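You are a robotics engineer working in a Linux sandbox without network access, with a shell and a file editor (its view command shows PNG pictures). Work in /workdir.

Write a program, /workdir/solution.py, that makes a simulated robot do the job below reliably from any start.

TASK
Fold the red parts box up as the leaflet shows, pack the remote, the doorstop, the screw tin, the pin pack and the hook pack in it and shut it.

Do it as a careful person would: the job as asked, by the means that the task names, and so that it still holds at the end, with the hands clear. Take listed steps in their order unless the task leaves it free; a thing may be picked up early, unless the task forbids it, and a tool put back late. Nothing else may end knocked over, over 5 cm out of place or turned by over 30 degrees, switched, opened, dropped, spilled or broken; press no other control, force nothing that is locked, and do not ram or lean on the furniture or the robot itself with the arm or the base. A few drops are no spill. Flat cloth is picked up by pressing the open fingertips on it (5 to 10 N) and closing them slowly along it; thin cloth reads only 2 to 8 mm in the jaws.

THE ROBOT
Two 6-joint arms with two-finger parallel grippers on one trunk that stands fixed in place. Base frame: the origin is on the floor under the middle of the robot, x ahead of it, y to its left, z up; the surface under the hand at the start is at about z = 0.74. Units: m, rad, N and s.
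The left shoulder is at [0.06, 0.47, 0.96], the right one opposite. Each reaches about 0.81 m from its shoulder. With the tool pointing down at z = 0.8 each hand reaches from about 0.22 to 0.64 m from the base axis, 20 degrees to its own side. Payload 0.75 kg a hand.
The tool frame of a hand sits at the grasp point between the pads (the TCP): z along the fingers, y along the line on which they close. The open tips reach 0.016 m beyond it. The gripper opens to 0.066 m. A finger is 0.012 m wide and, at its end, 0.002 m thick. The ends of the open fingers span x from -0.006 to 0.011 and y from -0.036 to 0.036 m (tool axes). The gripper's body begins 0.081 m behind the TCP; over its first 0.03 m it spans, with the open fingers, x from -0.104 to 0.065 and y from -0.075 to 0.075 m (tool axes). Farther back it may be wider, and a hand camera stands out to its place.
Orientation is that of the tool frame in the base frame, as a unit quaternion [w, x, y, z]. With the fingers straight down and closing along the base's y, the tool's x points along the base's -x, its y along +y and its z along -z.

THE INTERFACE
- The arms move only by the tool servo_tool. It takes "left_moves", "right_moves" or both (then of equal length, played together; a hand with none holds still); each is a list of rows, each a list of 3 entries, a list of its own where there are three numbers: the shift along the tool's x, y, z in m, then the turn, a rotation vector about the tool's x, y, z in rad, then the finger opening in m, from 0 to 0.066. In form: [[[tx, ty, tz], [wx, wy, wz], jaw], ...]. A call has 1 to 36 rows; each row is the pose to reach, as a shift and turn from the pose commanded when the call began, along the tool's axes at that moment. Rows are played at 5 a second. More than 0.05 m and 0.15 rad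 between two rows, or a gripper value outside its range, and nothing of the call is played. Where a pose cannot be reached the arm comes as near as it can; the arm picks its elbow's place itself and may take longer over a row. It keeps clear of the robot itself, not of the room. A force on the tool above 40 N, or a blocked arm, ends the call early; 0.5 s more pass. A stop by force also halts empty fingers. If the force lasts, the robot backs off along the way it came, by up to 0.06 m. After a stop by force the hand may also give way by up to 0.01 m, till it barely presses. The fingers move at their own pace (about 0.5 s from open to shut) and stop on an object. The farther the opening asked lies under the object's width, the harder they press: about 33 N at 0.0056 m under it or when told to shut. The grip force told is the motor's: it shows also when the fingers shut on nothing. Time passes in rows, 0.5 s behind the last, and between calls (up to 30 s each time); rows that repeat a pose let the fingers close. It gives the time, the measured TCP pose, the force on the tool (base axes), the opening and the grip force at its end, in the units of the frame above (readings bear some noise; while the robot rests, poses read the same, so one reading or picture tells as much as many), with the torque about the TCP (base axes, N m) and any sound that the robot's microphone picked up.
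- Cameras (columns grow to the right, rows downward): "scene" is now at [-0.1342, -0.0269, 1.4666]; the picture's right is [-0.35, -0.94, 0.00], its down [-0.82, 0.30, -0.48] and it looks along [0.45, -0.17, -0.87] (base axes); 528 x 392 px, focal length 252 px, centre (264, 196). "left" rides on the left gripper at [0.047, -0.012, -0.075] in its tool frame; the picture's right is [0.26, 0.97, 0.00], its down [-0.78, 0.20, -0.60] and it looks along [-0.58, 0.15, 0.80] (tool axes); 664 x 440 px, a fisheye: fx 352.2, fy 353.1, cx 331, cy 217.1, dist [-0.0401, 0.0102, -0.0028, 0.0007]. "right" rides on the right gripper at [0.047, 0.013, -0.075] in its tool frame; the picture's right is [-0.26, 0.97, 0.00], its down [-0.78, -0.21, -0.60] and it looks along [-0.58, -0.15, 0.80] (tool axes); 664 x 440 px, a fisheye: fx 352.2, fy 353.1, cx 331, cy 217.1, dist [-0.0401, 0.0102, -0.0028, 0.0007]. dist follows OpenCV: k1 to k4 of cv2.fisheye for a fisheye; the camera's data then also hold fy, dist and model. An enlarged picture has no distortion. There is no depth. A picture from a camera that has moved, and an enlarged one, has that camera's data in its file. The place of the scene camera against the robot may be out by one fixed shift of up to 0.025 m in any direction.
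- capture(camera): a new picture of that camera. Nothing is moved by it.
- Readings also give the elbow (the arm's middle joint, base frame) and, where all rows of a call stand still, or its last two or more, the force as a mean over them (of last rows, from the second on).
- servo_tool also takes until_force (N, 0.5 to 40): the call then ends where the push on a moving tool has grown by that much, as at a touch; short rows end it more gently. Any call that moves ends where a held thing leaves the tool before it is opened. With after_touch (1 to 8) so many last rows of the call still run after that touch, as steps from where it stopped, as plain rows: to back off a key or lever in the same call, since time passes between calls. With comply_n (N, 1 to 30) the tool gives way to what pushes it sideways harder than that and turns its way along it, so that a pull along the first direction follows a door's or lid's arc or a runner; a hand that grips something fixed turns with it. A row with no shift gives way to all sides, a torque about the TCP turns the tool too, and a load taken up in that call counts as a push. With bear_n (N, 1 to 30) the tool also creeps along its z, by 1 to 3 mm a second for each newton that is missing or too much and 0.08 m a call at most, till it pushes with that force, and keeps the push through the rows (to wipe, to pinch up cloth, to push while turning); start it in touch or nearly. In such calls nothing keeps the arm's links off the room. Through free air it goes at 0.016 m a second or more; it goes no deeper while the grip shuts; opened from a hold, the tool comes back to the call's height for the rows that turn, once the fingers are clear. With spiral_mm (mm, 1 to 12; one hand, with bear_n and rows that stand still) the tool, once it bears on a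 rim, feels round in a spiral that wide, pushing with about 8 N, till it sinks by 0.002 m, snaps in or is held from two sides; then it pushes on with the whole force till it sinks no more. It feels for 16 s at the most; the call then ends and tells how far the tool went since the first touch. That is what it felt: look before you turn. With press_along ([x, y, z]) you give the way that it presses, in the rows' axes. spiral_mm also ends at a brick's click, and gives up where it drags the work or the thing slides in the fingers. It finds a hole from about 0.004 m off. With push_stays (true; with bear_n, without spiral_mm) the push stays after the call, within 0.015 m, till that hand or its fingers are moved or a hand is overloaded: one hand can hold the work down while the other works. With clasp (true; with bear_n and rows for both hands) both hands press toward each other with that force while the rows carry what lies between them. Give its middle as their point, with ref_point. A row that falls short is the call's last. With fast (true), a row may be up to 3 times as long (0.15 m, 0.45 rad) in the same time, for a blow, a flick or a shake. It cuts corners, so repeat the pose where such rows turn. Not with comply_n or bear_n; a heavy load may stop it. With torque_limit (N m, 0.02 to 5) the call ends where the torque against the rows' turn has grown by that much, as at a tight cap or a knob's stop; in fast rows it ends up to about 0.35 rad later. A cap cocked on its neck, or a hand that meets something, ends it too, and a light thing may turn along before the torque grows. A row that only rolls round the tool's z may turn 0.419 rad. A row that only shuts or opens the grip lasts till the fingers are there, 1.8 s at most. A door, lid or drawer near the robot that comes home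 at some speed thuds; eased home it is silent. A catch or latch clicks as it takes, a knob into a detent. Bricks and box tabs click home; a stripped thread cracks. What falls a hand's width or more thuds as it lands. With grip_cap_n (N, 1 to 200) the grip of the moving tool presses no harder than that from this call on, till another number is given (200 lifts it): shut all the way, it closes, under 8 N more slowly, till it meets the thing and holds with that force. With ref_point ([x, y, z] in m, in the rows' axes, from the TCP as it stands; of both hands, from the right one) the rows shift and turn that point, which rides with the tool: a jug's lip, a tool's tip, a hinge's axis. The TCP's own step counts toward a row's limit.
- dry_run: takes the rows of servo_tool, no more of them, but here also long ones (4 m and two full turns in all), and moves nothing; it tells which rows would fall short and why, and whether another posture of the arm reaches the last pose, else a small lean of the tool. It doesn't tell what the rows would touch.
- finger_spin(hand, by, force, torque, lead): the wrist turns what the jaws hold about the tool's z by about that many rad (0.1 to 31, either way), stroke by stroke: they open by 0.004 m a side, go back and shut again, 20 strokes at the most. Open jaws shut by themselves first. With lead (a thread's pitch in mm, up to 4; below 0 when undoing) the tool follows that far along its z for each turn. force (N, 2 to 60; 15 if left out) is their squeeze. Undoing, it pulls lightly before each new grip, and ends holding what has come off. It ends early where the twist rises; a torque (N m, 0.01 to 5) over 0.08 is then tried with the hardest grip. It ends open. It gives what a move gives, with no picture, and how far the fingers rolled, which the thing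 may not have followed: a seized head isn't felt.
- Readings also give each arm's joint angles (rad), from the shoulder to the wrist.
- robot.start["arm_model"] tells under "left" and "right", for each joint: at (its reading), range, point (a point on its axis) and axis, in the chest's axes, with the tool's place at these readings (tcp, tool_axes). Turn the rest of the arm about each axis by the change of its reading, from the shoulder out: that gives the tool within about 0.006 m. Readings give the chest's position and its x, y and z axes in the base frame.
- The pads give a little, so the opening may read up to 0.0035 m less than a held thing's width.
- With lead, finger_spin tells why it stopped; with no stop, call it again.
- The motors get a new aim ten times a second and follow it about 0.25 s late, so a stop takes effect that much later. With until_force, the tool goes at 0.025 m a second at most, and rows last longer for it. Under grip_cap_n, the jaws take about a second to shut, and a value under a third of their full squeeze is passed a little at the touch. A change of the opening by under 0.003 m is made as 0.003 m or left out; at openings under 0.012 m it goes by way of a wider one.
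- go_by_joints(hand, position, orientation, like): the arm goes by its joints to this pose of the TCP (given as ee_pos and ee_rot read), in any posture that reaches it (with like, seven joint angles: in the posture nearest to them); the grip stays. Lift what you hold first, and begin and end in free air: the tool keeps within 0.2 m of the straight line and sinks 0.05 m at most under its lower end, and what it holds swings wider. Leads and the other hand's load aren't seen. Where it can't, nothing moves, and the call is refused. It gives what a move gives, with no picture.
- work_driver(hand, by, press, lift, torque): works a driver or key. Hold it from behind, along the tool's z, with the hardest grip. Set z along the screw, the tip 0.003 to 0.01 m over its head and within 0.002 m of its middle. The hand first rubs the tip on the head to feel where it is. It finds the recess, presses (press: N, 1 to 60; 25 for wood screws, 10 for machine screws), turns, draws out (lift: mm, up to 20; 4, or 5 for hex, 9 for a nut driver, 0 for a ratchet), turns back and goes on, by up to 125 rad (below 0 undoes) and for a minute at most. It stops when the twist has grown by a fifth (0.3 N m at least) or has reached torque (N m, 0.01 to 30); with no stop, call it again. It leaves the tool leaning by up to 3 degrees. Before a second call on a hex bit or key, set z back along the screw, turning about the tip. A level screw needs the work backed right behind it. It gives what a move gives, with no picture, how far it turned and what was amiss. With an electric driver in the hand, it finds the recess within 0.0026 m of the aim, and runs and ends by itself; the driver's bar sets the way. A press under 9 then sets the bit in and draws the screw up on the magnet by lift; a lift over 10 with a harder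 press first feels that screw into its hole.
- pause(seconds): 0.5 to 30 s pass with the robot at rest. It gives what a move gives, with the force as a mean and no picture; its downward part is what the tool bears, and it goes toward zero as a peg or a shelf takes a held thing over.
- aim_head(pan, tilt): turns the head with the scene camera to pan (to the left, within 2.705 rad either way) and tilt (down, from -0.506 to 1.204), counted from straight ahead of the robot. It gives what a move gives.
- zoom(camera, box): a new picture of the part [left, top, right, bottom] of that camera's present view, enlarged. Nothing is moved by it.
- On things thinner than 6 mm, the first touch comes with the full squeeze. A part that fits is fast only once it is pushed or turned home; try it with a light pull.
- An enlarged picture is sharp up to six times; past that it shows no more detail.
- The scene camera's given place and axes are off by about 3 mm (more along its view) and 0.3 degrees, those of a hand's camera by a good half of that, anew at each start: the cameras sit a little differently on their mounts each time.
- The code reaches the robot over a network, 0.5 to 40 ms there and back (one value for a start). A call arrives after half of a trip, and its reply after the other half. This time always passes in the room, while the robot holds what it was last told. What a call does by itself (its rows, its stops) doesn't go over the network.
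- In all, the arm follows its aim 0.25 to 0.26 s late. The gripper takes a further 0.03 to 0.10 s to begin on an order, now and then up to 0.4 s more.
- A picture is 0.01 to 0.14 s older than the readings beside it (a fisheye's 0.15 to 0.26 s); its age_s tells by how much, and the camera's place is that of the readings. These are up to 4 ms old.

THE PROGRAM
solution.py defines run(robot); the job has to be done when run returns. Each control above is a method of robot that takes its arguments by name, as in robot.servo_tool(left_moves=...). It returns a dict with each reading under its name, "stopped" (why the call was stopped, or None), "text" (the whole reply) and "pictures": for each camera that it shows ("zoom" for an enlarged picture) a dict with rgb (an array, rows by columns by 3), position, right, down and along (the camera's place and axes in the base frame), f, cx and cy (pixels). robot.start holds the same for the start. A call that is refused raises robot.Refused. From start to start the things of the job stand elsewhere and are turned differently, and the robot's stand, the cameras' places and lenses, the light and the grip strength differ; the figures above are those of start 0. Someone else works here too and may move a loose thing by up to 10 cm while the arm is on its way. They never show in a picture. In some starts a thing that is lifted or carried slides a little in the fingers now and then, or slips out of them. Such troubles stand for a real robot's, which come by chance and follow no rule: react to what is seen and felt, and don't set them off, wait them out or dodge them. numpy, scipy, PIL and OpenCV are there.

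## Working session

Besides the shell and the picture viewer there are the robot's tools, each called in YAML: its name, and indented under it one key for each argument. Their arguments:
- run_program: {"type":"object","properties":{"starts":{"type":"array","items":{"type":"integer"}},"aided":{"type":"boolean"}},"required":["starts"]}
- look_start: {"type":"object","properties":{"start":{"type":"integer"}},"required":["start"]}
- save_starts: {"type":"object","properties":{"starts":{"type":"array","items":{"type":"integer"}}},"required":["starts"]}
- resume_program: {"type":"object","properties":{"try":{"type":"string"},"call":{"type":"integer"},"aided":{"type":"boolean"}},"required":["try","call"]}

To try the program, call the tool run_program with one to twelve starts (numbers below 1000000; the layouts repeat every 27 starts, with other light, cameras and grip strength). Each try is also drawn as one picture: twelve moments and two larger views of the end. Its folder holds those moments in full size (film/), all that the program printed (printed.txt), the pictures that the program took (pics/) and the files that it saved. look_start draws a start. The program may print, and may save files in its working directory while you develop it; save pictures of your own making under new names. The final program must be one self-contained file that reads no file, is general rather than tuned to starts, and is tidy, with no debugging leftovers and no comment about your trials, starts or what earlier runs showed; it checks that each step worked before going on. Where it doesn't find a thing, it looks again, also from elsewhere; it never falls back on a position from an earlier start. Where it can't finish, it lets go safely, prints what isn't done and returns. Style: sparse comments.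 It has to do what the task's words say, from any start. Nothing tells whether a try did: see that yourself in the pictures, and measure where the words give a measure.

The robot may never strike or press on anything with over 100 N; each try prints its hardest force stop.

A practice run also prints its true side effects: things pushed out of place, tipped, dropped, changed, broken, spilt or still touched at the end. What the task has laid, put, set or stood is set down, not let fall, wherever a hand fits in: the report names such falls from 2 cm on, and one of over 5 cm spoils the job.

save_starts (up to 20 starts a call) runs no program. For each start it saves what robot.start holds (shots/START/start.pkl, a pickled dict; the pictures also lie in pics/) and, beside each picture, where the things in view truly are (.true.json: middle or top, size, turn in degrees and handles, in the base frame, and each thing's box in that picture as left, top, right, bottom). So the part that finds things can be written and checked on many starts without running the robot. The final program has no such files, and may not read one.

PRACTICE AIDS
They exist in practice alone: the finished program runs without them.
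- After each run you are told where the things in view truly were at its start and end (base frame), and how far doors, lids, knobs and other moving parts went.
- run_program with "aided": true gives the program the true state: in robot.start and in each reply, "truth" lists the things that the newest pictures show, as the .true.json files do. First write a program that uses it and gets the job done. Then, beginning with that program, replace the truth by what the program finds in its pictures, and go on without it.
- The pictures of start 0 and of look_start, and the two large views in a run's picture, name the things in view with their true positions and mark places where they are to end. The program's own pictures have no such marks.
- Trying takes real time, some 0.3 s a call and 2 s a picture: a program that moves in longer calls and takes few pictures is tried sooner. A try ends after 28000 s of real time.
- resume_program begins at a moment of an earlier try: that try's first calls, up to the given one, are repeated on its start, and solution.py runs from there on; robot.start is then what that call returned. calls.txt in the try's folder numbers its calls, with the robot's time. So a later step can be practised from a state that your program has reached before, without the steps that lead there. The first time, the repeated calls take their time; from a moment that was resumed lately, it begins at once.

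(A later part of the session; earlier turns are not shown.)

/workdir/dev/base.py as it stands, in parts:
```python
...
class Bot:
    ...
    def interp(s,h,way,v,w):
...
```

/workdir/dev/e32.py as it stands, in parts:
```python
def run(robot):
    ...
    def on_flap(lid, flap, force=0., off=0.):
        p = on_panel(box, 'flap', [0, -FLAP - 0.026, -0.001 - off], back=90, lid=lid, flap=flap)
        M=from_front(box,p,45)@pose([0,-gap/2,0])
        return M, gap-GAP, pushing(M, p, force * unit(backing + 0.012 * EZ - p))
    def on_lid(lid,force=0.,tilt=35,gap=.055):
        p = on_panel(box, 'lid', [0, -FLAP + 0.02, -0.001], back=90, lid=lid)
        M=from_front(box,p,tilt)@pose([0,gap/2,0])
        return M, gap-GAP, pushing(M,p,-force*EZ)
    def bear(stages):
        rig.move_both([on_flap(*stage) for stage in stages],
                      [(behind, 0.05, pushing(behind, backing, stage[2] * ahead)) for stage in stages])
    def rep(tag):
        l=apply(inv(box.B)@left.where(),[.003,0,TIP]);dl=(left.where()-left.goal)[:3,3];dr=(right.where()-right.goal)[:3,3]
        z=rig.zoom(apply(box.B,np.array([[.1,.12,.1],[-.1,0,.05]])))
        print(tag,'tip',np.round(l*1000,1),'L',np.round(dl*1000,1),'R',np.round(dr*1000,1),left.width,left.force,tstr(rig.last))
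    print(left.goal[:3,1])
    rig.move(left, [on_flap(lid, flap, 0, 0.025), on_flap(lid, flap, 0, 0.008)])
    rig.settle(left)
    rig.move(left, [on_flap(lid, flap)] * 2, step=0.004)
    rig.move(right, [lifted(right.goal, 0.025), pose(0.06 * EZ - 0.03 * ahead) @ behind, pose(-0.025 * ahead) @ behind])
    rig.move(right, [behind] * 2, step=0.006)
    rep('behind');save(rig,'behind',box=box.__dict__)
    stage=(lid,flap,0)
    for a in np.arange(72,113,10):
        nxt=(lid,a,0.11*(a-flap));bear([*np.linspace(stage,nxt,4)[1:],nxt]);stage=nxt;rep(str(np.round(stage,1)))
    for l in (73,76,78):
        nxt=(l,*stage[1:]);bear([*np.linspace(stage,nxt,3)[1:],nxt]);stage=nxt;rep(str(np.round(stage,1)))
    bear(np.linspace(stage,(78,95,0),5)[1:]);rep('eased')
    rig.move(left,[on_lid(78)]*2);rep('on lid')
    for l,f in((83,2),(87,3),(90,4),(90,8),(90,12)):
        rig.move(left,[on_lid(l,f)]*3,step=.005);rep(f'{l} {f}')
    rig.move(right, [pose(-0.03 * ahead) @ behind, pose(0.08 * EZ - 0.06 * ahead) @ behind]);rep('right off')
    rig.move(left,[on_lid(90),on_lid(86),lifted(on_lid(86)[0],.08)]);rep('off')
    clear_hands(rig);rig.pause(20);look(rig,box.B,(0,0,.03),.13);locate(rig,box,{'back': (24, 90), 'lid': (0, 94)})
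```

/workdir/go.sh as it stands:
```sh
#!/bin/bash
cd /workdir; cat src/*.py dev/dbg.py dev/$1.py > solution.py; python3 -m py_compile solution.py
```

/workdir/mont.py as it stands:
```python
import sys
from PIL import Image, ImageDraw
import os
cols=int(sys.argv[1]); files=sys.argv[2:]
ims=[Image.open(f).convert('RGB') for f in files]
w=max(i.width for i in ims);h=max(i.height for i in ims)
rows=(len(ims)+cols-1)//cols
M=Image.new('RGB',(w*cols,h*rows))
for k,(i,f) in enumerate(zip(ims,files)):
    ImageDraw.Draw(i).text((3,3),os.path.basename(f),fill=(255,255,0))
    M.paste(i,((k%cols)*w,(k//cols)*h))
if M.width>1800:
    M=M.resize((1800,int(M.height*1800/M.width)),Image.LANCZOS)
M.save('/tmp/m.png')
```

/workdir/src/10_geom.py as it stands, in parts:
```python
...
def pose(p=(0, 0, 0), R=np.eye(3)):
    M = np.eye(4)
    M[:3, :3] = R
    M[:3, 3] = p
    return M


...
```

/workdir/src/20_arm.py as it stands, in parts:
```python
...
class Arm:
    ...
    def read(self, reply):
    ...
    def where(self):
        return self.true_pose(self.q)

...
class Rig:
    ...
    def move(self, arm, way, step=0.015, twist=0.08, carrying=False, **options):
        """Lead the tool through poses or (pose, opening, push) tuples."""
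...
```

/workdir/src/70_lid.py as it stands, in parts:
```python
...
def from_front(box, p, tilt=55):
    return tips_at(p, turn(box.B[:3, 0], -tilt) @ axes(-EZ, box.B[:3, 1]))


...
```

resume_program:
  try: "062_start4"
  call: 793
  aided: true

```text
start 4: the program ran to its end; ended at 1356 s after 45 calls; force stops 0; side effects: none; picture: runs/064_start4/film.png
truly, at the start (base frame, m): red parts box middle [0.404, -0.175, 0.741], turned 174.0 degrees; remote middle [0.368, 0.081, 0.749], turned 91.0 degrees; red parts box inside top [0.404, -0.177, 0.743], turned 174.0 degrees; doorstop middle [0.33, 0.168, 0.751], turned -145.0 degrees; screw tin middle [0.478, 0.163, 0.75], turned -118.0 degrees; pin pack middle [0.584, 0.048, 0.75], turned 72.0 degrees; hook pack middle [0.697, 0.181, 0.75], turned 92.0 degrees; red parts box right side middle [0.277, -0.162, 0.741], turned to 0.0 degrees (shut 90.0, open 0.0); red parts box right front ear middle [0.289, -0.045, 0.741], turned to -0.0 degrees (shut 90.0, open 0.0); red parts box front wall middle [0.416, -0.057, 0.741], turned to -0.0 degrees (shut 90.0, open 0.0); red parts box right back ear middle [0.265, -0.279, 0.741], turned to 0.0 degrees (shut 90.0, open 0.0); red parts box back wall middle [0.393, -0.293, 0.741], turned to -0.0 degrees (shut 90.0, open 0.0); red parts box wall top middle [0.419, -0.027, 0.741], turned to -0.0 degrees (shut 90.0, open 0.0); red parts box inner wall middle [0.422, 0.002, 0.741], turned to -0.0 degrees (shut 90.0, open 0.0); red parts box left side middle [0.532, -0.188, 0.741], turned to 0.0 degrees (shut 90.0, open 0.0); red parts box left front ear middle [0.544, -0.071, 0.741], turned to -0.0 degrees (shut 90.0, open 0.0)
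truly, at the end (base frame, m): red parts box middle [0.399, -0.169, 0.741], turned -180.0 degrees; remote middle [0.458, -0.17, 0.752], turned 2.0 degrees; red parts box inside top [0.399, -0.17, 0.743], turned -180.0 degrees; doorstop middle [0.4, -0.148, 0.754], turned 90.0 degrees; pin pack middle [0.348, -0.134, 0.753], turned 1.0 degrees; hook pack middle [0.346, -0.208, 0.753], turned 1.0 degrees; tension knob middle [0.33, 0.43, 0.752], turned 90.0 degrees; top hub middle [0.33, 0.34, 0.756], turned 90.0 degrees; worn brake middle [0.33, 0.525, 0.756], turned 90.0 degrees; new brake middle [0.44, 0.34, 0.756], turned 90.0 degrees; film dispenser stand middle [0.455, 0.475, 0.817], turned -90.0 degrees; narrow film roll middle [0.54, 0.34, 0.79], turned 90.0 degrees
truly, parts that move: red parts box right side turns from 90 (shut) to 0 (open) degrees: 0 at the start, 0 to 88.6 on the way, 88.6 at the end; red parts box right front ear turns from 90 (shut) to 0 (open) degrees: -0 at the start, -0 to 90.8 on the way, 89.6 at the end; red parts box front wall turns from 90 (shut) to 0 (open) degrees: -0 at the start, -0 to 90.6 on the way, 89.6 at the end; red parts box right back ear turns from 90 (shut) to 0 (open) degrees: 0 at the start, 0 to 90 on the way, 90 at the end; red parts box back wall turns from 90 (shut) to 0 (open) degrees: -0 at the start, -0 to 90.5 on the way, 82.9 at the end; red parts box wall top turns from 90 (shut) to 0 (open) degrees: -0 at the start, -0 to 78.7 on the way, 78.3 at the end; red parts box inner wall turns from 90 (shut) to 0 (open) degrees: -0 at the start, -0 to 100.8 on the way, 100.8 at the end; red parts box left side turns from 90 (shut) to 0 (open) degrees: 0 at the start, 0 to 88.6 on the way, 88.6 at the end
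ack=90 flap=70 lid=67
[69.  82.   2.2] tip [  2.6  74.5 109.4] L [2.5 0.3 3.2] R [ 3.8 -4.6 -1.6] 0.028 [-9.1 16.   5.7] [0.397, -0.173, 0.741] -1/0 back=86 flap=69 lid=72
[69.  92.   3.3] tip [  5.9  72.4 109.7] L [5.8 2.2 5.7] R [ 4.6 -6.2 -1.7] 0.0277 [-10.5  22.3   5.9] [0.4, -0.174, 0.741] -2/0 back=85 flap=70 lid=73
[ 69.  102.    4.4] tip [  9.6  71.  108.5] L [9.4 5.  6.1] R [ 5.  -7.9 -2.1] 0.0274 [-10.5  24.5   9.3] [0.403, -0.176, 0.741] -2/0 back=85 flap=69 lid=73
[ 69.  112.    5.5] tip [ -5.3  56.5 104.8] L [-5.2 -4.9  3.1] R [-1.5  2.3 -1.1] 0.0288 [-5.8 12.3  2.9] [0.398, -0.166, 0.741] 0/0 back=85 flap=121 lid=71
[ 73.  112.    5.5] tip [-6.8 57.8 93.7] L [-6.7 -5.7  3.5] R [-1.8  3.5 -1. ] 0.0294 [0.3 4.4 5.4] [0.397, -0.165, 0.741] 1/0 back=86 flap=125 lid=75
[ 76.  112.    5.5] tip [-6.9 58.7 85.1] L [-6.9 -5.9  3.7] R [-1.8  3.8 -0.9] 0.0297 [-1.4  7.   4.3] [0.397, -0.165, 0.741] 1/0 back=86 flap=127 lid=78
[ 78.  112.    5.5] tip [-7.4 58.5 81. ] L [-7.3 -6.5  5.3] R [-1.7  3.9 -0.9] 0.0294 [2.  1.5 6.7] [0.397, -0.165, 0.741] 1/0 back=86 flap=128 lid=79
eased tip [-7.2 68.7 74.8] L [-7.1 -4.1 -1.3] R [ 0.2  2.1 -0.7] 0.0297 [  9.7 -13.5   0.3] [0.397, -0.165, 0.741] 1/0 back=90 flap=119 lid=78
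on lid tip [ 0.1 79.3 76.2] L [ 0.  -1.2  3. ] R [ 0.3  2.1 -0.7] 0.0526 [-9.4 11.5  3.2] [0.397, -0.165, 0.741] 1/0 back=88 flap=78 lid=78
83 2 tip [ 0.4 77.8 75. ] L [ 0.3 -4.9 14.8] R [ 0.3  2.  -0.7] 0.0535 [ 1.6 -1.2 17.6] [0.397, -0.165, 0.741] 1/0 back=87 flap=78 lid=80
87 3 tip [ 1.6 76.4 74.6] L [ 1.3 -7.2 24.9] R [ 0.8  1.4 -0.7] 0.0538 [-0.9  4.3 25.1] [0.398, -0.167, 0.741] 0/0 back=87 flap=78 lid=80
90 4 tip [ 2.7 75.3 74.5] L [ 2.4 -8.5 32.8] R [ 1.2  0.7 -0.7] 0.0535 [-4.7  9.8 31.4] [0.399, -0.168, 0.741] 0/0 back=87 flap=79 lid=79
90 8 tip [ 3.2 75.1 73.9] L [ 2.8 -8.7 32.1] R [ 1.5 -0.4 -0.8] 0.0552 [-10.2  14.4  28.7] [0.399, -0.169, 0.741] 0/0 back=87 flap=78 lid=79
90 12 tip [ 3.3 74.7 73.8] L [ 2.9 -9.1 32. ] R [ 1.7 -0.6 -0.8] 0.0552 [ 0.2  3.7 36.9] [0.399, -0.169, 0.741] 0/0 back=87 flap=78 lid=80
right off tip [ 3.3 74.8 73.6] L [ 3.  -9.  31.9] R [ 0.2 -1.1 -0.9] 0.0552 [-0.1  4.  35.9] [0.399, -0.169, 0.741] 0/0 back=87 flap=78 lid=80
off tip [ -0.5  83.  130.2] L [-0.4 -0.9 -1.8] R [ 0.5 -1.1 -0.1] 0.0526 [ 1.1 -1.9 -6.3] [0.399, -0.169, 0.741] 0/0 back=83 flap=73 lid=62
       [0.399, -0.169, 0.741] 0/0 
   locate 0.71 [ 0.395 -0.17 ] 0.3 back=84 lid=61 near=83 nbe=88 far=90 fbe=91 | T [0.399, -0.169, 0.741] 0/0
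```

```bash
cd /workdir; head -5 runs/064_start4/printed.txt | cut -c1-200; d=runs/064_start4; python3 mont.py 4 $(ls $d/pics/*.png | sort -V | tail -n 20 | head -12)
```

```text
[ 0.0031  0.5736 -0.8192]
behind tip [ -0.4  79.4 112.8] L [-0.4 -1.2  0.4] R [ 1.7 -3.5 -1.1] 0.0286 [-4.7  6.3  2.4] [0.396, -0.175, 0.741] 0/0 back=90 flap=64 lid=67
CHECKPOINT behind call 799
[69.  72.   1.1] tip [  0.6  77.6 110.4] L [ 0.5 -0.1  1.4] R [ 2.3 -3.2 -1.3] 0.0286 [-8.8 13.   3.6] [0.396, -0.174, 0.741] 0/0 back=90 flap=70 lid=67
[69.  82.   2.2] tip [  2.6  74.5 109.4] L [2.5 0.3 3.2] R [ 3.8 -4.6 -1.6] 0.028 [-9.1 16.   5.7] [0.397, -0.173, 0.741] -1/0 back=86 flap=69 lid=72
```

View /tmp/m.png

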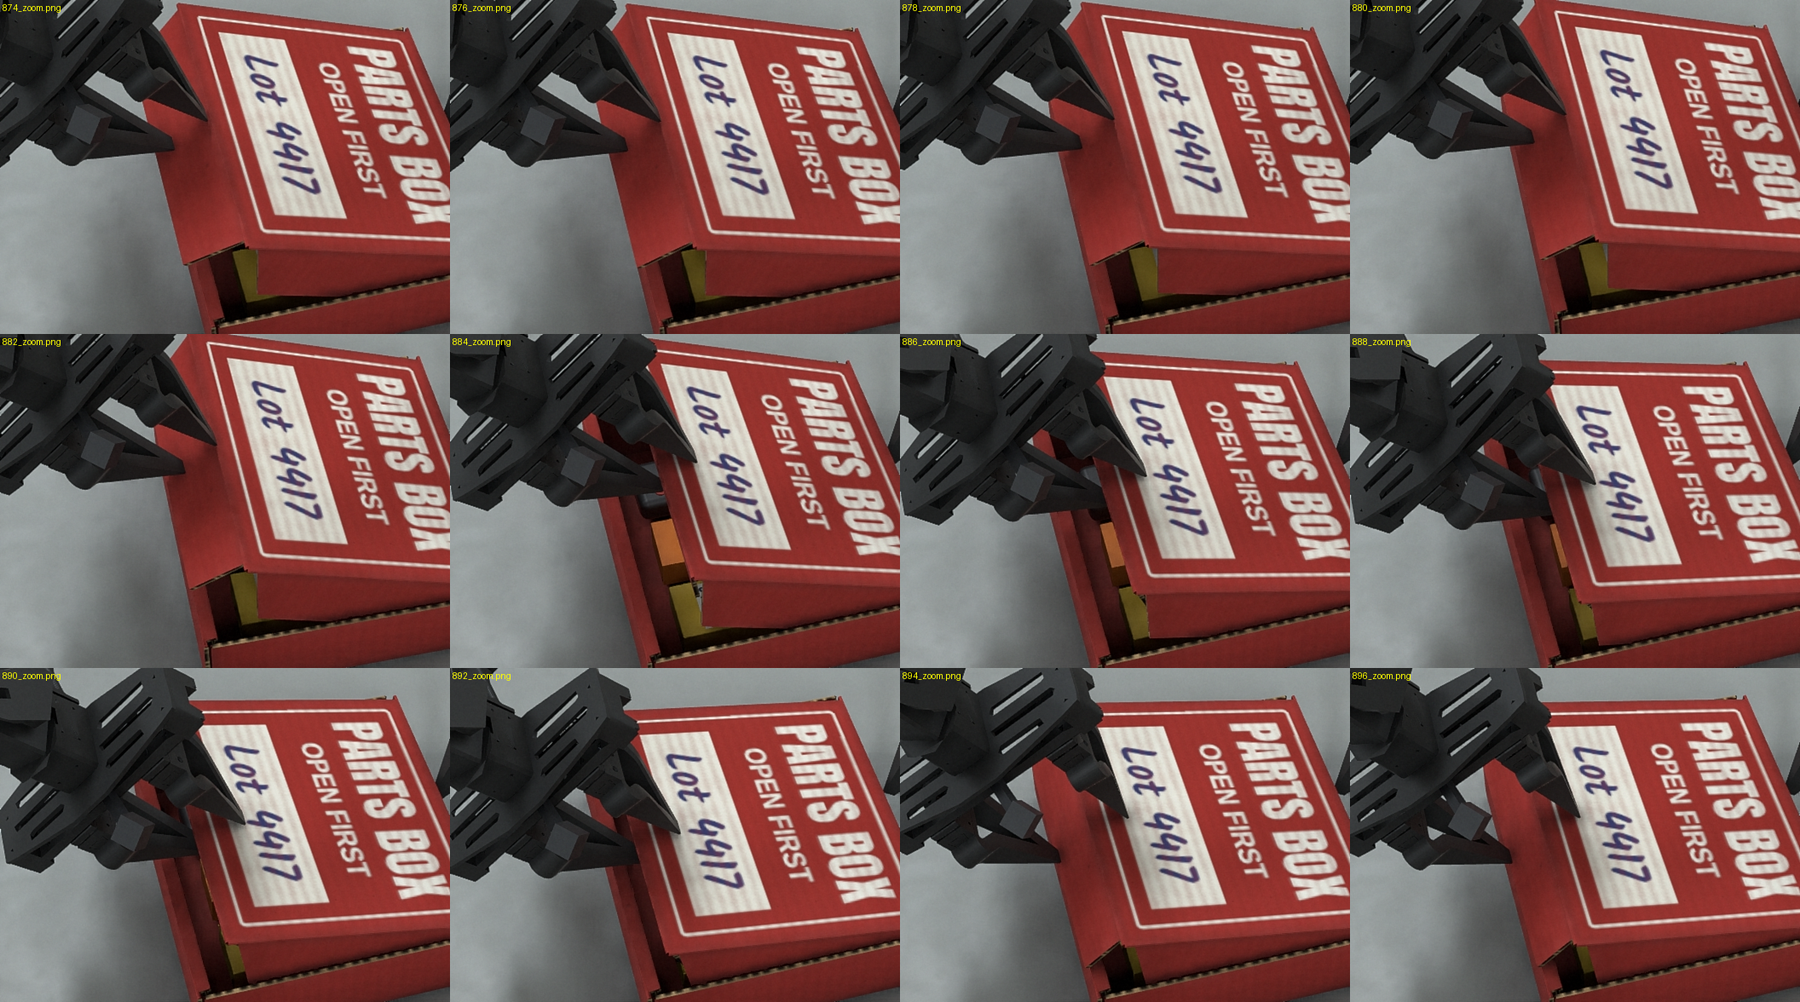

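```bash
cd /workdir; python3 - <<'E'
s=open('dev/e32.py').read()
s=s.replace("lid=69","lid=68").replace('''        M=from_front(box,p,45)@pose([0,-gap/2,0])
''','''        gap=np.interp(flap,[65,90],[.04,.031])
        M=from_front(box,p,np.interp(flap,[65,105],[28,42]))@pose([0,-gap/2,0])
''')
a=s.index("    for a in np.arange(72");b=s.index("    rig.move(right, [pose(-0.03 * ahead)")
s=s[:a]+'''    for a in np.linspace(flap,108,5)[1:]:
        nxt=(lid,a,0.11*(a-flap));bear([*np.linspace(stage,nxt,4)[1:],nxt]);stage=nxt;rep(str(np.round(stage,1)))
    for l in (73,76,79):
        nxt=(l,*stage[1:]);bear([*np.linspace(stage,nxt,3)[1:],nxt]);stage=nxt;rep(str(np.round(stage,1)))
    bear(np.linspace(stage,(79,95,0),5)[1:]);rep('eased')
    rig.move(left,[on_lid(80,0,40,.04)],step=.001);rep('on lid')
    rig.move(left,[on_lid(81)],step=.001);rep('on lid')
    for l,f in((84,1),(87,2),(90,3),(90,8)):
        rig.move(left,[on_lid(l,f)]*3,step=.005);rep(f'{l} {f}')
        if (left.where()-left.goal)[2,3]>.012: break
'''+s[b:]
open('dev/e32.py','w').write(s)
E
./go.sh e32
```

```text
(no output)
```

resume_program:
  try: "062_start4"
  call: 793
  aided: true

```text
start 4: the program ran to its end; ended at 1353 s after 37 calls; force stops 0; side effects: none; picture: runs/065_start4/film.png
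truly, at the start (base frame, m): red parts box middle [0.404, -0.175, 0.741], turned 174.0 degrees; remote middle [0.368, 0.081, 0.749], turned 91.0 degrees; red parts box inside top [0.404, -0.177, 0.743], turned 174.0 degrees; doorstop middle [0.33, 0.168, 0.751], turned -145.0 degrees; screw tin middle [0.478, 0.163, 0.75], turned -118.0 degrees; pin pack middle [0.584, 0.048, 0.75], turned 72.0 degrees; hook pack middle [0.697, 0.181, 0.75], turned 92.0 degrees; red parts box right side middle [0.277, -0.162, 0.741], turned to 0.0 degrees (shut 90.0, open 0.0); red parts box right front ear middle [0.289, -0.045, 0.741], turned to -0.0 degrees (shut 90.0, open 0.0); red parts box front wall middle [0.416, -0.057, 0.741], turned to -0.0 degrees (shut 90.0, open 0.0); red parts box right back ear middle [0.265, -0.279, 0.741], turned to 0.0 degrees (shut 90.0, open 0.0); red parts box back wall middle [0.393, -0.293, 0.741], turned to -0.0 degrees (shut 90.0, open 0.0); red parts box wall top middle [0.419, -0.027, 0.741], turned to -0.0 degrees (shut 90.0, open 0.0); red parts box inner wall middle [0.422, 0.002, 0.741], turned to -0.0 degrees (shut 90.0, open 0.0); red parts box left side middle [0.532, -0.188, 0.741], turned to 0.0 degrees (shut 90.0, open 0.0); red parts box left front ear middle [0.544, -0.071, 0.741], turned to -0.0 degrees (shut 90.0, open 0.0)
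truly, at the end (base frame, m): red parts box middle [0.395, -0.156, 0.741], turned 180.0 degrees; remote middle [0.453, -0.159, 0.752], turned 1.0 degrees; red parts box inside top [0.395, -0.158, 0.743], turned 180.0 degrees; doorstop middle [0.396, -0.136, 0.754], turned 89.0 degrees; pin pack middle [0.343, -0.121, 0.753], turned 0.0 degrees; tension knob middle [0.33, 0.43, 0.752], turned 90.0 degrees; top hub middle [0.33, 0.34, 0.756], turned 90.0 degrees; worn brake middle [0.33, 0.525, 0.756], turned 90.0 degrees; new brake middle [0.44, 0.34, 0.756], turned 90.0 degrees; film dispenser stand middle [0.455, 0.475, 0.817], turned -90.0 degrees; narrow film roll middle [0.54, 0.34, 0.79], turned 90.0 degrees
truly, parts that move: red parts box right side turns from 90 (shut) to 0 (open) degrees: 0 at the start, 0 to 88.8 on the way, 88.8 at the end; red parts box right front ear turns from 90 (shut) to 0 (open) degrees: -0 at the start, -0 to 90 on the way, 89.6 at the end; red parts box front wall turns from 90 (shut) to 0 (open) degrees: -0 at the start, -0 to 90.4 on the way, 89.6 at the end; red parts box right back ear turns from 90 (shut) to 0 (open) degrees: 0 at the start, 0 to 90 on the way, 90 at the end; red parts box back wall turns from 90 (shut) to 0 (open) degrees: -0 at the start, -0 to 90.5 on the way, 86.5 at the end; red parts box wall top turns from 90 (shut) to 0 (open) degrees: -0 at the start, -0 to 78.7 on the way, 78.6 at the end; red parts box inner wall turns from 90 (shut) to 0 (open) degrees: -0 at the start, -0 to 100.4 on the way, 100.4 at the end; red parts box left side turns from 90 (shut) to 0 (open) degrees: 0 at the start, 0 to 88.8 on the way, 88.8 at the end
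[ 0.0031  0.5736 -0.8192]
behind tip [  0.1  71.8 114.5] L [ 0.1 -1.2  0.5] R [ 1.1 -3.7 -1.1] 0.0386 [-8.3 11.7  0.8] [0.396, -0.175, 0.741] 0/0 back=90 flap=63 lid=66
CHECKPOINT behind call 799
[68.  73.8  1.3] tip [ -1.9  70.8 107.4] L [-1.9 -0.8 -2.8] R [ 1.9 -2.7 -0.9] 0.0347 [  8.6 -10.   -3.5] [0.396, -0.174, 0.741] 0/0 back=90 flap=74 lid=68
[68.  85.2  2.5] tip [ -2.4  68.5 104.5] L [-2.4 -1.4 -2.3] R [ 1.8 -1.8 -0.8] 0.0322 [ 13.5 -15.3  -1.7] [0.396, -0.173, 0.741] 0/0 back=90 flap=85 lid=68
[68.  96.6  3.8] tip [ -5.   63.4 103.3] L [-4.9 -3.1 -1.6] R [ 1.8 -0.8 -0.6] 0.0274 [ 13.4 -12.3  -3.7] [0.395, -0.172, 0.741] 0/0 back=90 flap=105 lid=68
[ 68. 108.   5.] tip [ -4.9  57.7 104.8] L [-4.8 -4.3  0.6] R [ 2.3  0.2 -0.4] 0.0305 [0.9 3.8 2.6] [0.395, -0.171, 0.741] 0/0 back=90 flap=119 lid=69
[ 73. 108.   5.] tip [-6.7 59.4 91.4] L [-6.7 -5.3  1.7] R [ 0.7  3.1 -0.3] 0.0291 [-4.3 10.   3.7] [0.395, -0.168, 0.741] 0/0 back=90 flap=124 lid=71
[ 76. 108.   5.] tip [-6.5 60.  83.4] L [-6.5 -5.8  2.5] R [ 0.6  3.1 -0.3] 0.0294 [-0.9  5.4  5.4] [0.395, -0.168, 0.741] 0/0 back=90 flap=126 lid=74
[ 79. 108.   5.] tip [-6.5 59.8 76.3] L [-6.5 -6.6  4.2] R [ 0.5  3.2 -0.3] 0.0294 [1.9 3.2 5.9] [0.395, -0.168, 0.741] 0/0 back=90 flap=128 lid=77
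eased tip [-6.7 66.1 73.6] L [-6.6 -5.6  1.8] R [ 0.6  1.4 -0.4] 0.0294 [-11.5  12.5   3.7] [0.394, -0.167, 0.741] 0/0 back=90 flap=120 lid=79
on lid tip [-3.4 71.9 70.1] L [-3.3 -2.5 -0.8] R [ 0.6  1.4 -0.3] 0.0386 [ 11.9 -14.9  -4.2] [0.395, -0.168, 0.741] 0/0 back=90 flap=96 lid=81
on lid tip [-3.2 74.9 73. ] L [-3.3 -7.   7.5] R [ 0.6  1.4 -0.3] 0.0526 [-9.5  9.6  4.8] [0.395, -0.159, 0.741] 0/0 back=90 flap=96 lid=81
84 1 tip [-3.  74.2 72.7] L [-3.1 -8.7 15.1] R [ 0.7  1.4 -0.3] 0.0521 [ 4.5 -7.8 14.2] [0.395, -0.159, 0.741] 0/0 back=86 flap=93 lid=80
right off tip [-3.  74.2 72.8] L [-3.2 -8.7 15.1] R [-0.2 -0.9 -0.5] 0.0521 [ 1.4 -3.  15.1] [0.395, -0.159, 0.741] 0/0 back=86 flap=93 lid=80
off tip [ -2.   82.7 129.3] L [-2.  -1.3 -2.7] R [ 0.2 -1.4  0. ] 0.0535 [ 1.1 -1.9 -6.3] [0.395, -0.156, 0.741] 0/0 back=86 flap=92 lid=80
       [0.395, -0.156, 0.741] 0/0 
   locate 0.74 [ 0.39  -0.158] -0.4 back=87 lid=80 near=88 nbe=89 far=89 fbe=91 | T [0.395, -0.156, 0.741] 0/0
```

```bash
cd /workdir && ls && wc -l src/*.py dev/dbg.py && cat go.sh last.sh && cat src/70_lid.py && cat dev/e32.py
```

```text
__pycache__
dev
go.sh
last.sh
mont.py
pics
rect.py
runs
shots
solution.py
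src
src_v1
start0
  164 src/10_geom.py
  300 src/20_arm.py
  116 src/30_blank.py
   60 src/35_survey.py
   55 src/40_box.py
  167 src/42_track.py
  131 src/44_items.py
  273 src/50_fold.py
   77 src/60_front.py
  225 src/65_pack.py
  118 src/70_lid.py
  131 src/80_job.py
  101 dev/dbg.py
 1918 total
#!/bin/bash
cd /workdir; cat src/*.py dev/dbg.py dev/$1.py > solution.py; python3 -m py_compile solution.py
#!/bin/bash
# last.sh cols n : print log of last run and montage of its last n pictures
cd /workdir; d=$(ls -td runs/* | head -1); echo $d; [ -n "$3" ] && tail -n $3 $d/printed.txt
python3 mont.py $1 $(ls $d/pics/*.png | sort -V | tail -n $2)


def hold_box(rig, box):
    """The left hand takes the near wall and keeps the box down."""
    arm, M = rig.left, wall_grip(box, 'near', 0.035, 1, 0.022)
    p, across = apply(M, [0.003, 0, TIP]), box.B[:3, 0]
    for tilt in (15, 22, 29, 36, 43):
        grips = [tips_at(p, turn(across, -tilt) @ M[:3, :3] @ turn(EZ, spin)) for spin in (0, 180)]
        grip = min(grips, key=lambda G: G[:3, 0] @ box.B[:3, 1])
        q, ease = arm.posture([lifted(grip, 0.07), lifted(grip, -0.03)])
        if ease > 0.03:
            break
    arrive(rig, arm, box, lifted(grip, 0.07), q)
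    rig.move(arm, [(lifted(grip, 0.035), 0.025), grip], grip_cap_n=200)
    rig.move(arm, [(grip, 0)] * 4 + [(grip, 0, pushing(grip, p, -15 * EZ))] * 2)


def on_panel(box, name, point, **angles):
    return apply(box.but(box.B, angles).frames()[name], point)


def raise_lid(rig, box):
    """While the left hand holds the box, carry the lid up by its far wing, which may turn between the pads."""
    hold_box(rig, box)
    arm, across, angles = rig.right, box.B[:3, 0], np.linspace(box.angle['back'], 90, 16)
    ways = [[tips_at(on_panel(box, 'far wing', [WING + 0.024, -0.24, CARD / 2], back=a),
                     turn(across, -0.55 * a) @ axes(-EZ, flip * across)) for a in angles] for flip in (1, -1)]
    way, q = easiest(arm, [(way, [lifted(way[0], 0.08)] + way[::3]) for way in ways])
    rig.travel(arm, lifted(way[0], 0.08), q)
    rig.move(arm, [(lifted(way[0], 0.03), 0.03), way[0]], grip_cap_n=200)
    rig.move(arm, [(way[0], 0)] * 5, grip_cap_n=15)
    rig.move(arm, way)
    rig.pause(5)
    rig.move(arm, [M for M, a in zip(way, angles) if a > 35][::-1])
    withdraw(rig, arm, 0.03)
    withdraw(rig, rig.left, 0.025)
    clear_hands(rig)


def behind_lid(box, back, lid, depth=-0.003):
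    """The open right fingertips on the lid's outside."""
    p = on_panel(box, 'lid', [0.01, -FLAP + np.interp(back + lid, [90, 150], [0.025, 0.05]), depth], back=back, lid=lid)
    return tips_at(p, turn(box.B[:3, 0], np.interp(back + lid, [90, 170], [50, 30])) @ axes(-EZ, box.B[:3, 0]))


def from_front(box, p, tilt=55):
    return tips_at(p, turn(box.B[:3, 0], -tilt) @ axes(-EZ, box.B[:3, 1]))


def lower_lid(rig, box, target):
    """The left fingertips stop the box from sliding while the right ones push the lid over; they stay on it."""
    left, right = rig.arms
    back, lid, ahead = box.angle['back'], box.angle['lid'], box.B[:3, 1]
    stop = from_front(box, apply(box.B, [0, FRONT + 0.005, 0.036]))
    before = pose(0.04 * ahead) @ stop
    arrive(rig, left, box, lifted(before, 0.07), left.posture([before, stop])[0])
    rig.move(left, [(before, 0.003), stop], grip_cap_n=200)
    stages = [(a, lid) for a in np.linspace(back, 90, int((90 - back) / 9) + 1)]
    stages += [(90, a) for a in np.linspace(lid, target, int(abs(target - lid) / 7) + 2)[1:]]
    way, start = [behind_lid(box, *stage) for stage in stages], behind_lid(box, back, lid, -0.03)
    away = pose(-0.04 * ahead) @ start
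    rig.travel(right, lifted(away, 0.07), right.posture([away] + way)[0])
    rig.move(right, [(away, 0.05), start], grip_cap_n=200)
    rig.move(right, way + way[-1:] * 10)
    show(rig, right, 'pushed', box.B);look(rig, box.B, (0, 0, .06), .16)  # dbg
    rig.move(left, [pose(0.06 * ahead) @ stop, pose(0.07 * ahead + 0.08 * EZ) @ stop])


def close_lid(rig, box):
    """The left hand takes the lid over by its flap, bends that in against the right hand and leads it into the box."""
    left, right = rig.arms
    lid = 69
    lower_lid(rig, box, lid + 1)
    locate(rig, box, {'back': (84, 90), 'lid': (lid - 6, lid + 6)})
    save(rig, 'held', box=box.__dict__)  # dbg
    along, ahead, flap = box.B[:3, 0], box.B[:3, 1], box.angle['flap']
    backing = apply(box.B, [0, -FRONT - CARD / 2, 0.04])
    R = turn(along, 35) @ axes(-EZ, along)
    behind = pose(backing - R @ [0.009 if R[2, 0] > 0 else -0.001, 0, TIP], R)

    def on_flap(lid, flap, force=0., off=0.):
        p = on_panel(box, 'flap', [0, -FLAP - 0.026, -0.002 - off], back=90, lid=lid, flap=flap)
        return from_front(box, p), 0.003, pushing(from_front(box, p), p, force * unit(backing + 0.012 * EZ - p))

    def bear(stages):
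        rig.move_both([on_flap(*stage) for stage in stages],
                      [(behind, 0.05, pushing(behind, backing, stage[2] * ahead)) for stage in stages])

    def too_wide(stage):
        return (left.where() - on_flap(*stage)[0] - right.where() + behind)[:3, 3] @ ahead

    rig.move(left, [on_flap(lid, flap, 0, 0.025), on_flap(lid, flap, 0, 0.008)])
    rig.settle(left)
    rig.move(left, [on_flap(lid, flap)] * 2, step=0.004)
    show(rig, left, 'on flap', box.B);look(rig, box.B, (0, 0, .06), .15)  # dbg
    rig.move(right, [lifted(right.goal, 0.025), pose(0.06 * EZ - 0.03 * ahead) @ behind, pose(-0.025 * ahead) @ behind])
    rig.move(right, [behind] * 2, step=0.006)
    show(rig, right, 'behind', box.B);look(rig, box.B, (0, 0, .06), .15)  # dbg
    more, stage = 0, (lid, flap, 0)
    for angle in [*np.linspace(flap, 110, 4)[1:], 110, 110]:
        next_stage = (lid, angle, np.clip(0.23 * (angle - flap) + more, 0, 22))
        bear([*np.linspace(stage, next_stage, 5)[1:], next_stage])
        stage, more = next_stage, more + 550 * too_wide(next_stage)
        print('   tuck', np.round(stage, 1), round(too_wide(stage) * 1000, 1));show(rig, left, '', box.B);show(rig, right, '', box.B);look(rig, box.B, (0, 0, .06), .15)  # dbg
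    down = (79, *stage[1:])
    bear([*np.linspace(stage, down, 8)[1:], down, down])
    show(rig, left, 'down', box.B);look(rig, box.B, (0, 0, .06), .15)  # dbg
    bear(np.linspace((*down, 0), (79, 90, 0, 0.015), 6)[1:])
    look(rig, box.B, (0, 0, .06), .15)  # dbg
    top = apply(box.B, [0, 0.05, 0.056])
    M = from_front(box, top, 35)
    rig.move(left, [lifted(on_flap(79, 90, 0, 0.02)[0], 0.06), lifted(M, 0.05)])
    rig.move(left, [lifted(M, 0.004), (M, 0.003, pushing(M, top, -8 * EZ))] + [(M, 0.003, pushing(M, top, -14 * EZ))] * 8, step=0.006)
    show(rig, left, 'home', box.B);look(rig, box.B, (0, 0, .06), .15)  # dbg
    rig.move(left, [M, lifted(M, 0.02), lifted(M, 0.12)], step=0.012)
    rig.move(right, [pose(-0.03 * ahead) @ behind, pose(0.08 * EZ - 0.06 * ahead) @ behind])
    clear_hands(rig)
    rig.pause(5)
def run(robot):
    rig,box=resume(robot,'062_start4/ck_held.pkl')
    QUIET.extend(['front','inner','top','near front ear','far front ear','near back ear','far back ear','near','far','near wing','far wing'])
    left, right = rig.arms;lid=68
    along, ahead, flap = box.B[:3, 0], box.B[:3, 1], box.angle['flap']
    backing = apply(box.B, [0, -FRONT - CARD / 2, 0.04])
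    R = turn(along, 35) @ axes(-EZ, along)
    behind = pose(backing - R @ [0.009 if R[2, 0] > 0 else -0.001, 0, TIP], R)
    gap=.031
    def on_flap(lid, flap, force=0., off=0.):
        p = on_panel(box, 'flap', [0, -FLAP - 0.026, -0.001 - off], back=90, lid=lid, flap=flap)
        gap=np.interp(flap,[65,90],[.04,.031])
        M=from_front(box,p,np.interp(flap,[65,105],[28,42]))@pose([0,-gap/2,0])
        return M, gap-GAP, pushing(M, p, force * unit(backing + 0.012 * EZ - p))
    def on_lid(lid,force=0.,tilt=35,gap=.055):
        p = on_panel(box, 'lid', [0, -FLAP + 0.02, -0.001], back=90, lid=lid)
        M=from_front(box,p,tilt)@pose([0,gap/2,0])
        return M, gap-GAP, pushing(M,p,-force*EZ)
    def bear(stages):
        rig.move_both([on_flap(*stage) for stage in stages],
                      [(behind, 0.05, pushing(behind, backing, stage[2] * ahead)) for stage in stages])
    def rep(tag):
        l=apply(inv(box.B)@left.where(),[.003,0,TIP]);dl=(left.where()-left.goal)[:3,3];dr=(right.where()-right.goal)[:3,3]
        z=rig.zoom(apply(box.B,np.array([[.1,.12,.1],[-.1,0,.05]])))
        print(tag,'tip',np.round(l*1000,1),'L',np.round(dl*1000,1),'R',np.round(dr*1000,1),left.width,left.force,tstr(rig.last))
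    print(left.goal[:3,1])
    rig.move(left, [on_flap(lid, flap, 0, 0.025), on_flap(lid, flap, 0, 0.008)])
    rig.settle(left)
    rig.move(left, [on_flap(lid, flap)] * 2, step=0.004)
    rig.move(right, [lifted(right.goal, 0.025), pose(0.06 * EZ - 0.03 * ahead) @ behind, pose(-0.025 * ahead) @ behind])
    rig.move(right, [behind] * 2, step=0.006)
    rep('behind');save(rig,'behind',box=box.__dict__)
    stage=(lid,flap,0)
    for a in np.linspace(flap,108,5)[1:]:
        nxt=(lid,a,0.11*(a-flap));bear([*np.linspace(stage,nxt,4)[1:],nxt]);stage=nxt;rep(str(np.round(stage,1)))
    for l in (73,76,79):
        nxt=(l,*stage[1:]);bear([*np.linspace(stage,nxt,3)[1:],nxt]);stage=nxt;rep(str(np.round(stage,1)))
    bear(np.linspace(stage,(79,95,0),5)[1:]);rep('eased')
    rig.move(left,[on_lid(80,0,40,.04)],step=.001);rep('on lid')
    rig.move(left,[on_lid(81)],step=.001);rep('on lid')
    for l,f in((84,1),(87,2),(90,3),(90,8)):
        rig.move(left,[on_lid(l,f)]*3,step=.005);rep(f'{l} {f}')
        if (left.where()-left.goal)[2,3]>.012: break
    rig.move(right, [pose(-0.03 * ahead) @ behind, pose(0.08 * EZ - 0.06 * ahead) @ behind]);rep('right off')
    rig.move(left,[on_lid(90),on_lid(86),lifted(on_lid(86)[0],.08)]);rep('off')
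    clear_hands(rig);rig.pause(20);look(rig,box.B,(0,0,.03),.13);locate(rig,box,{'back': (24, 90), 'lid': (0, 94)})
```

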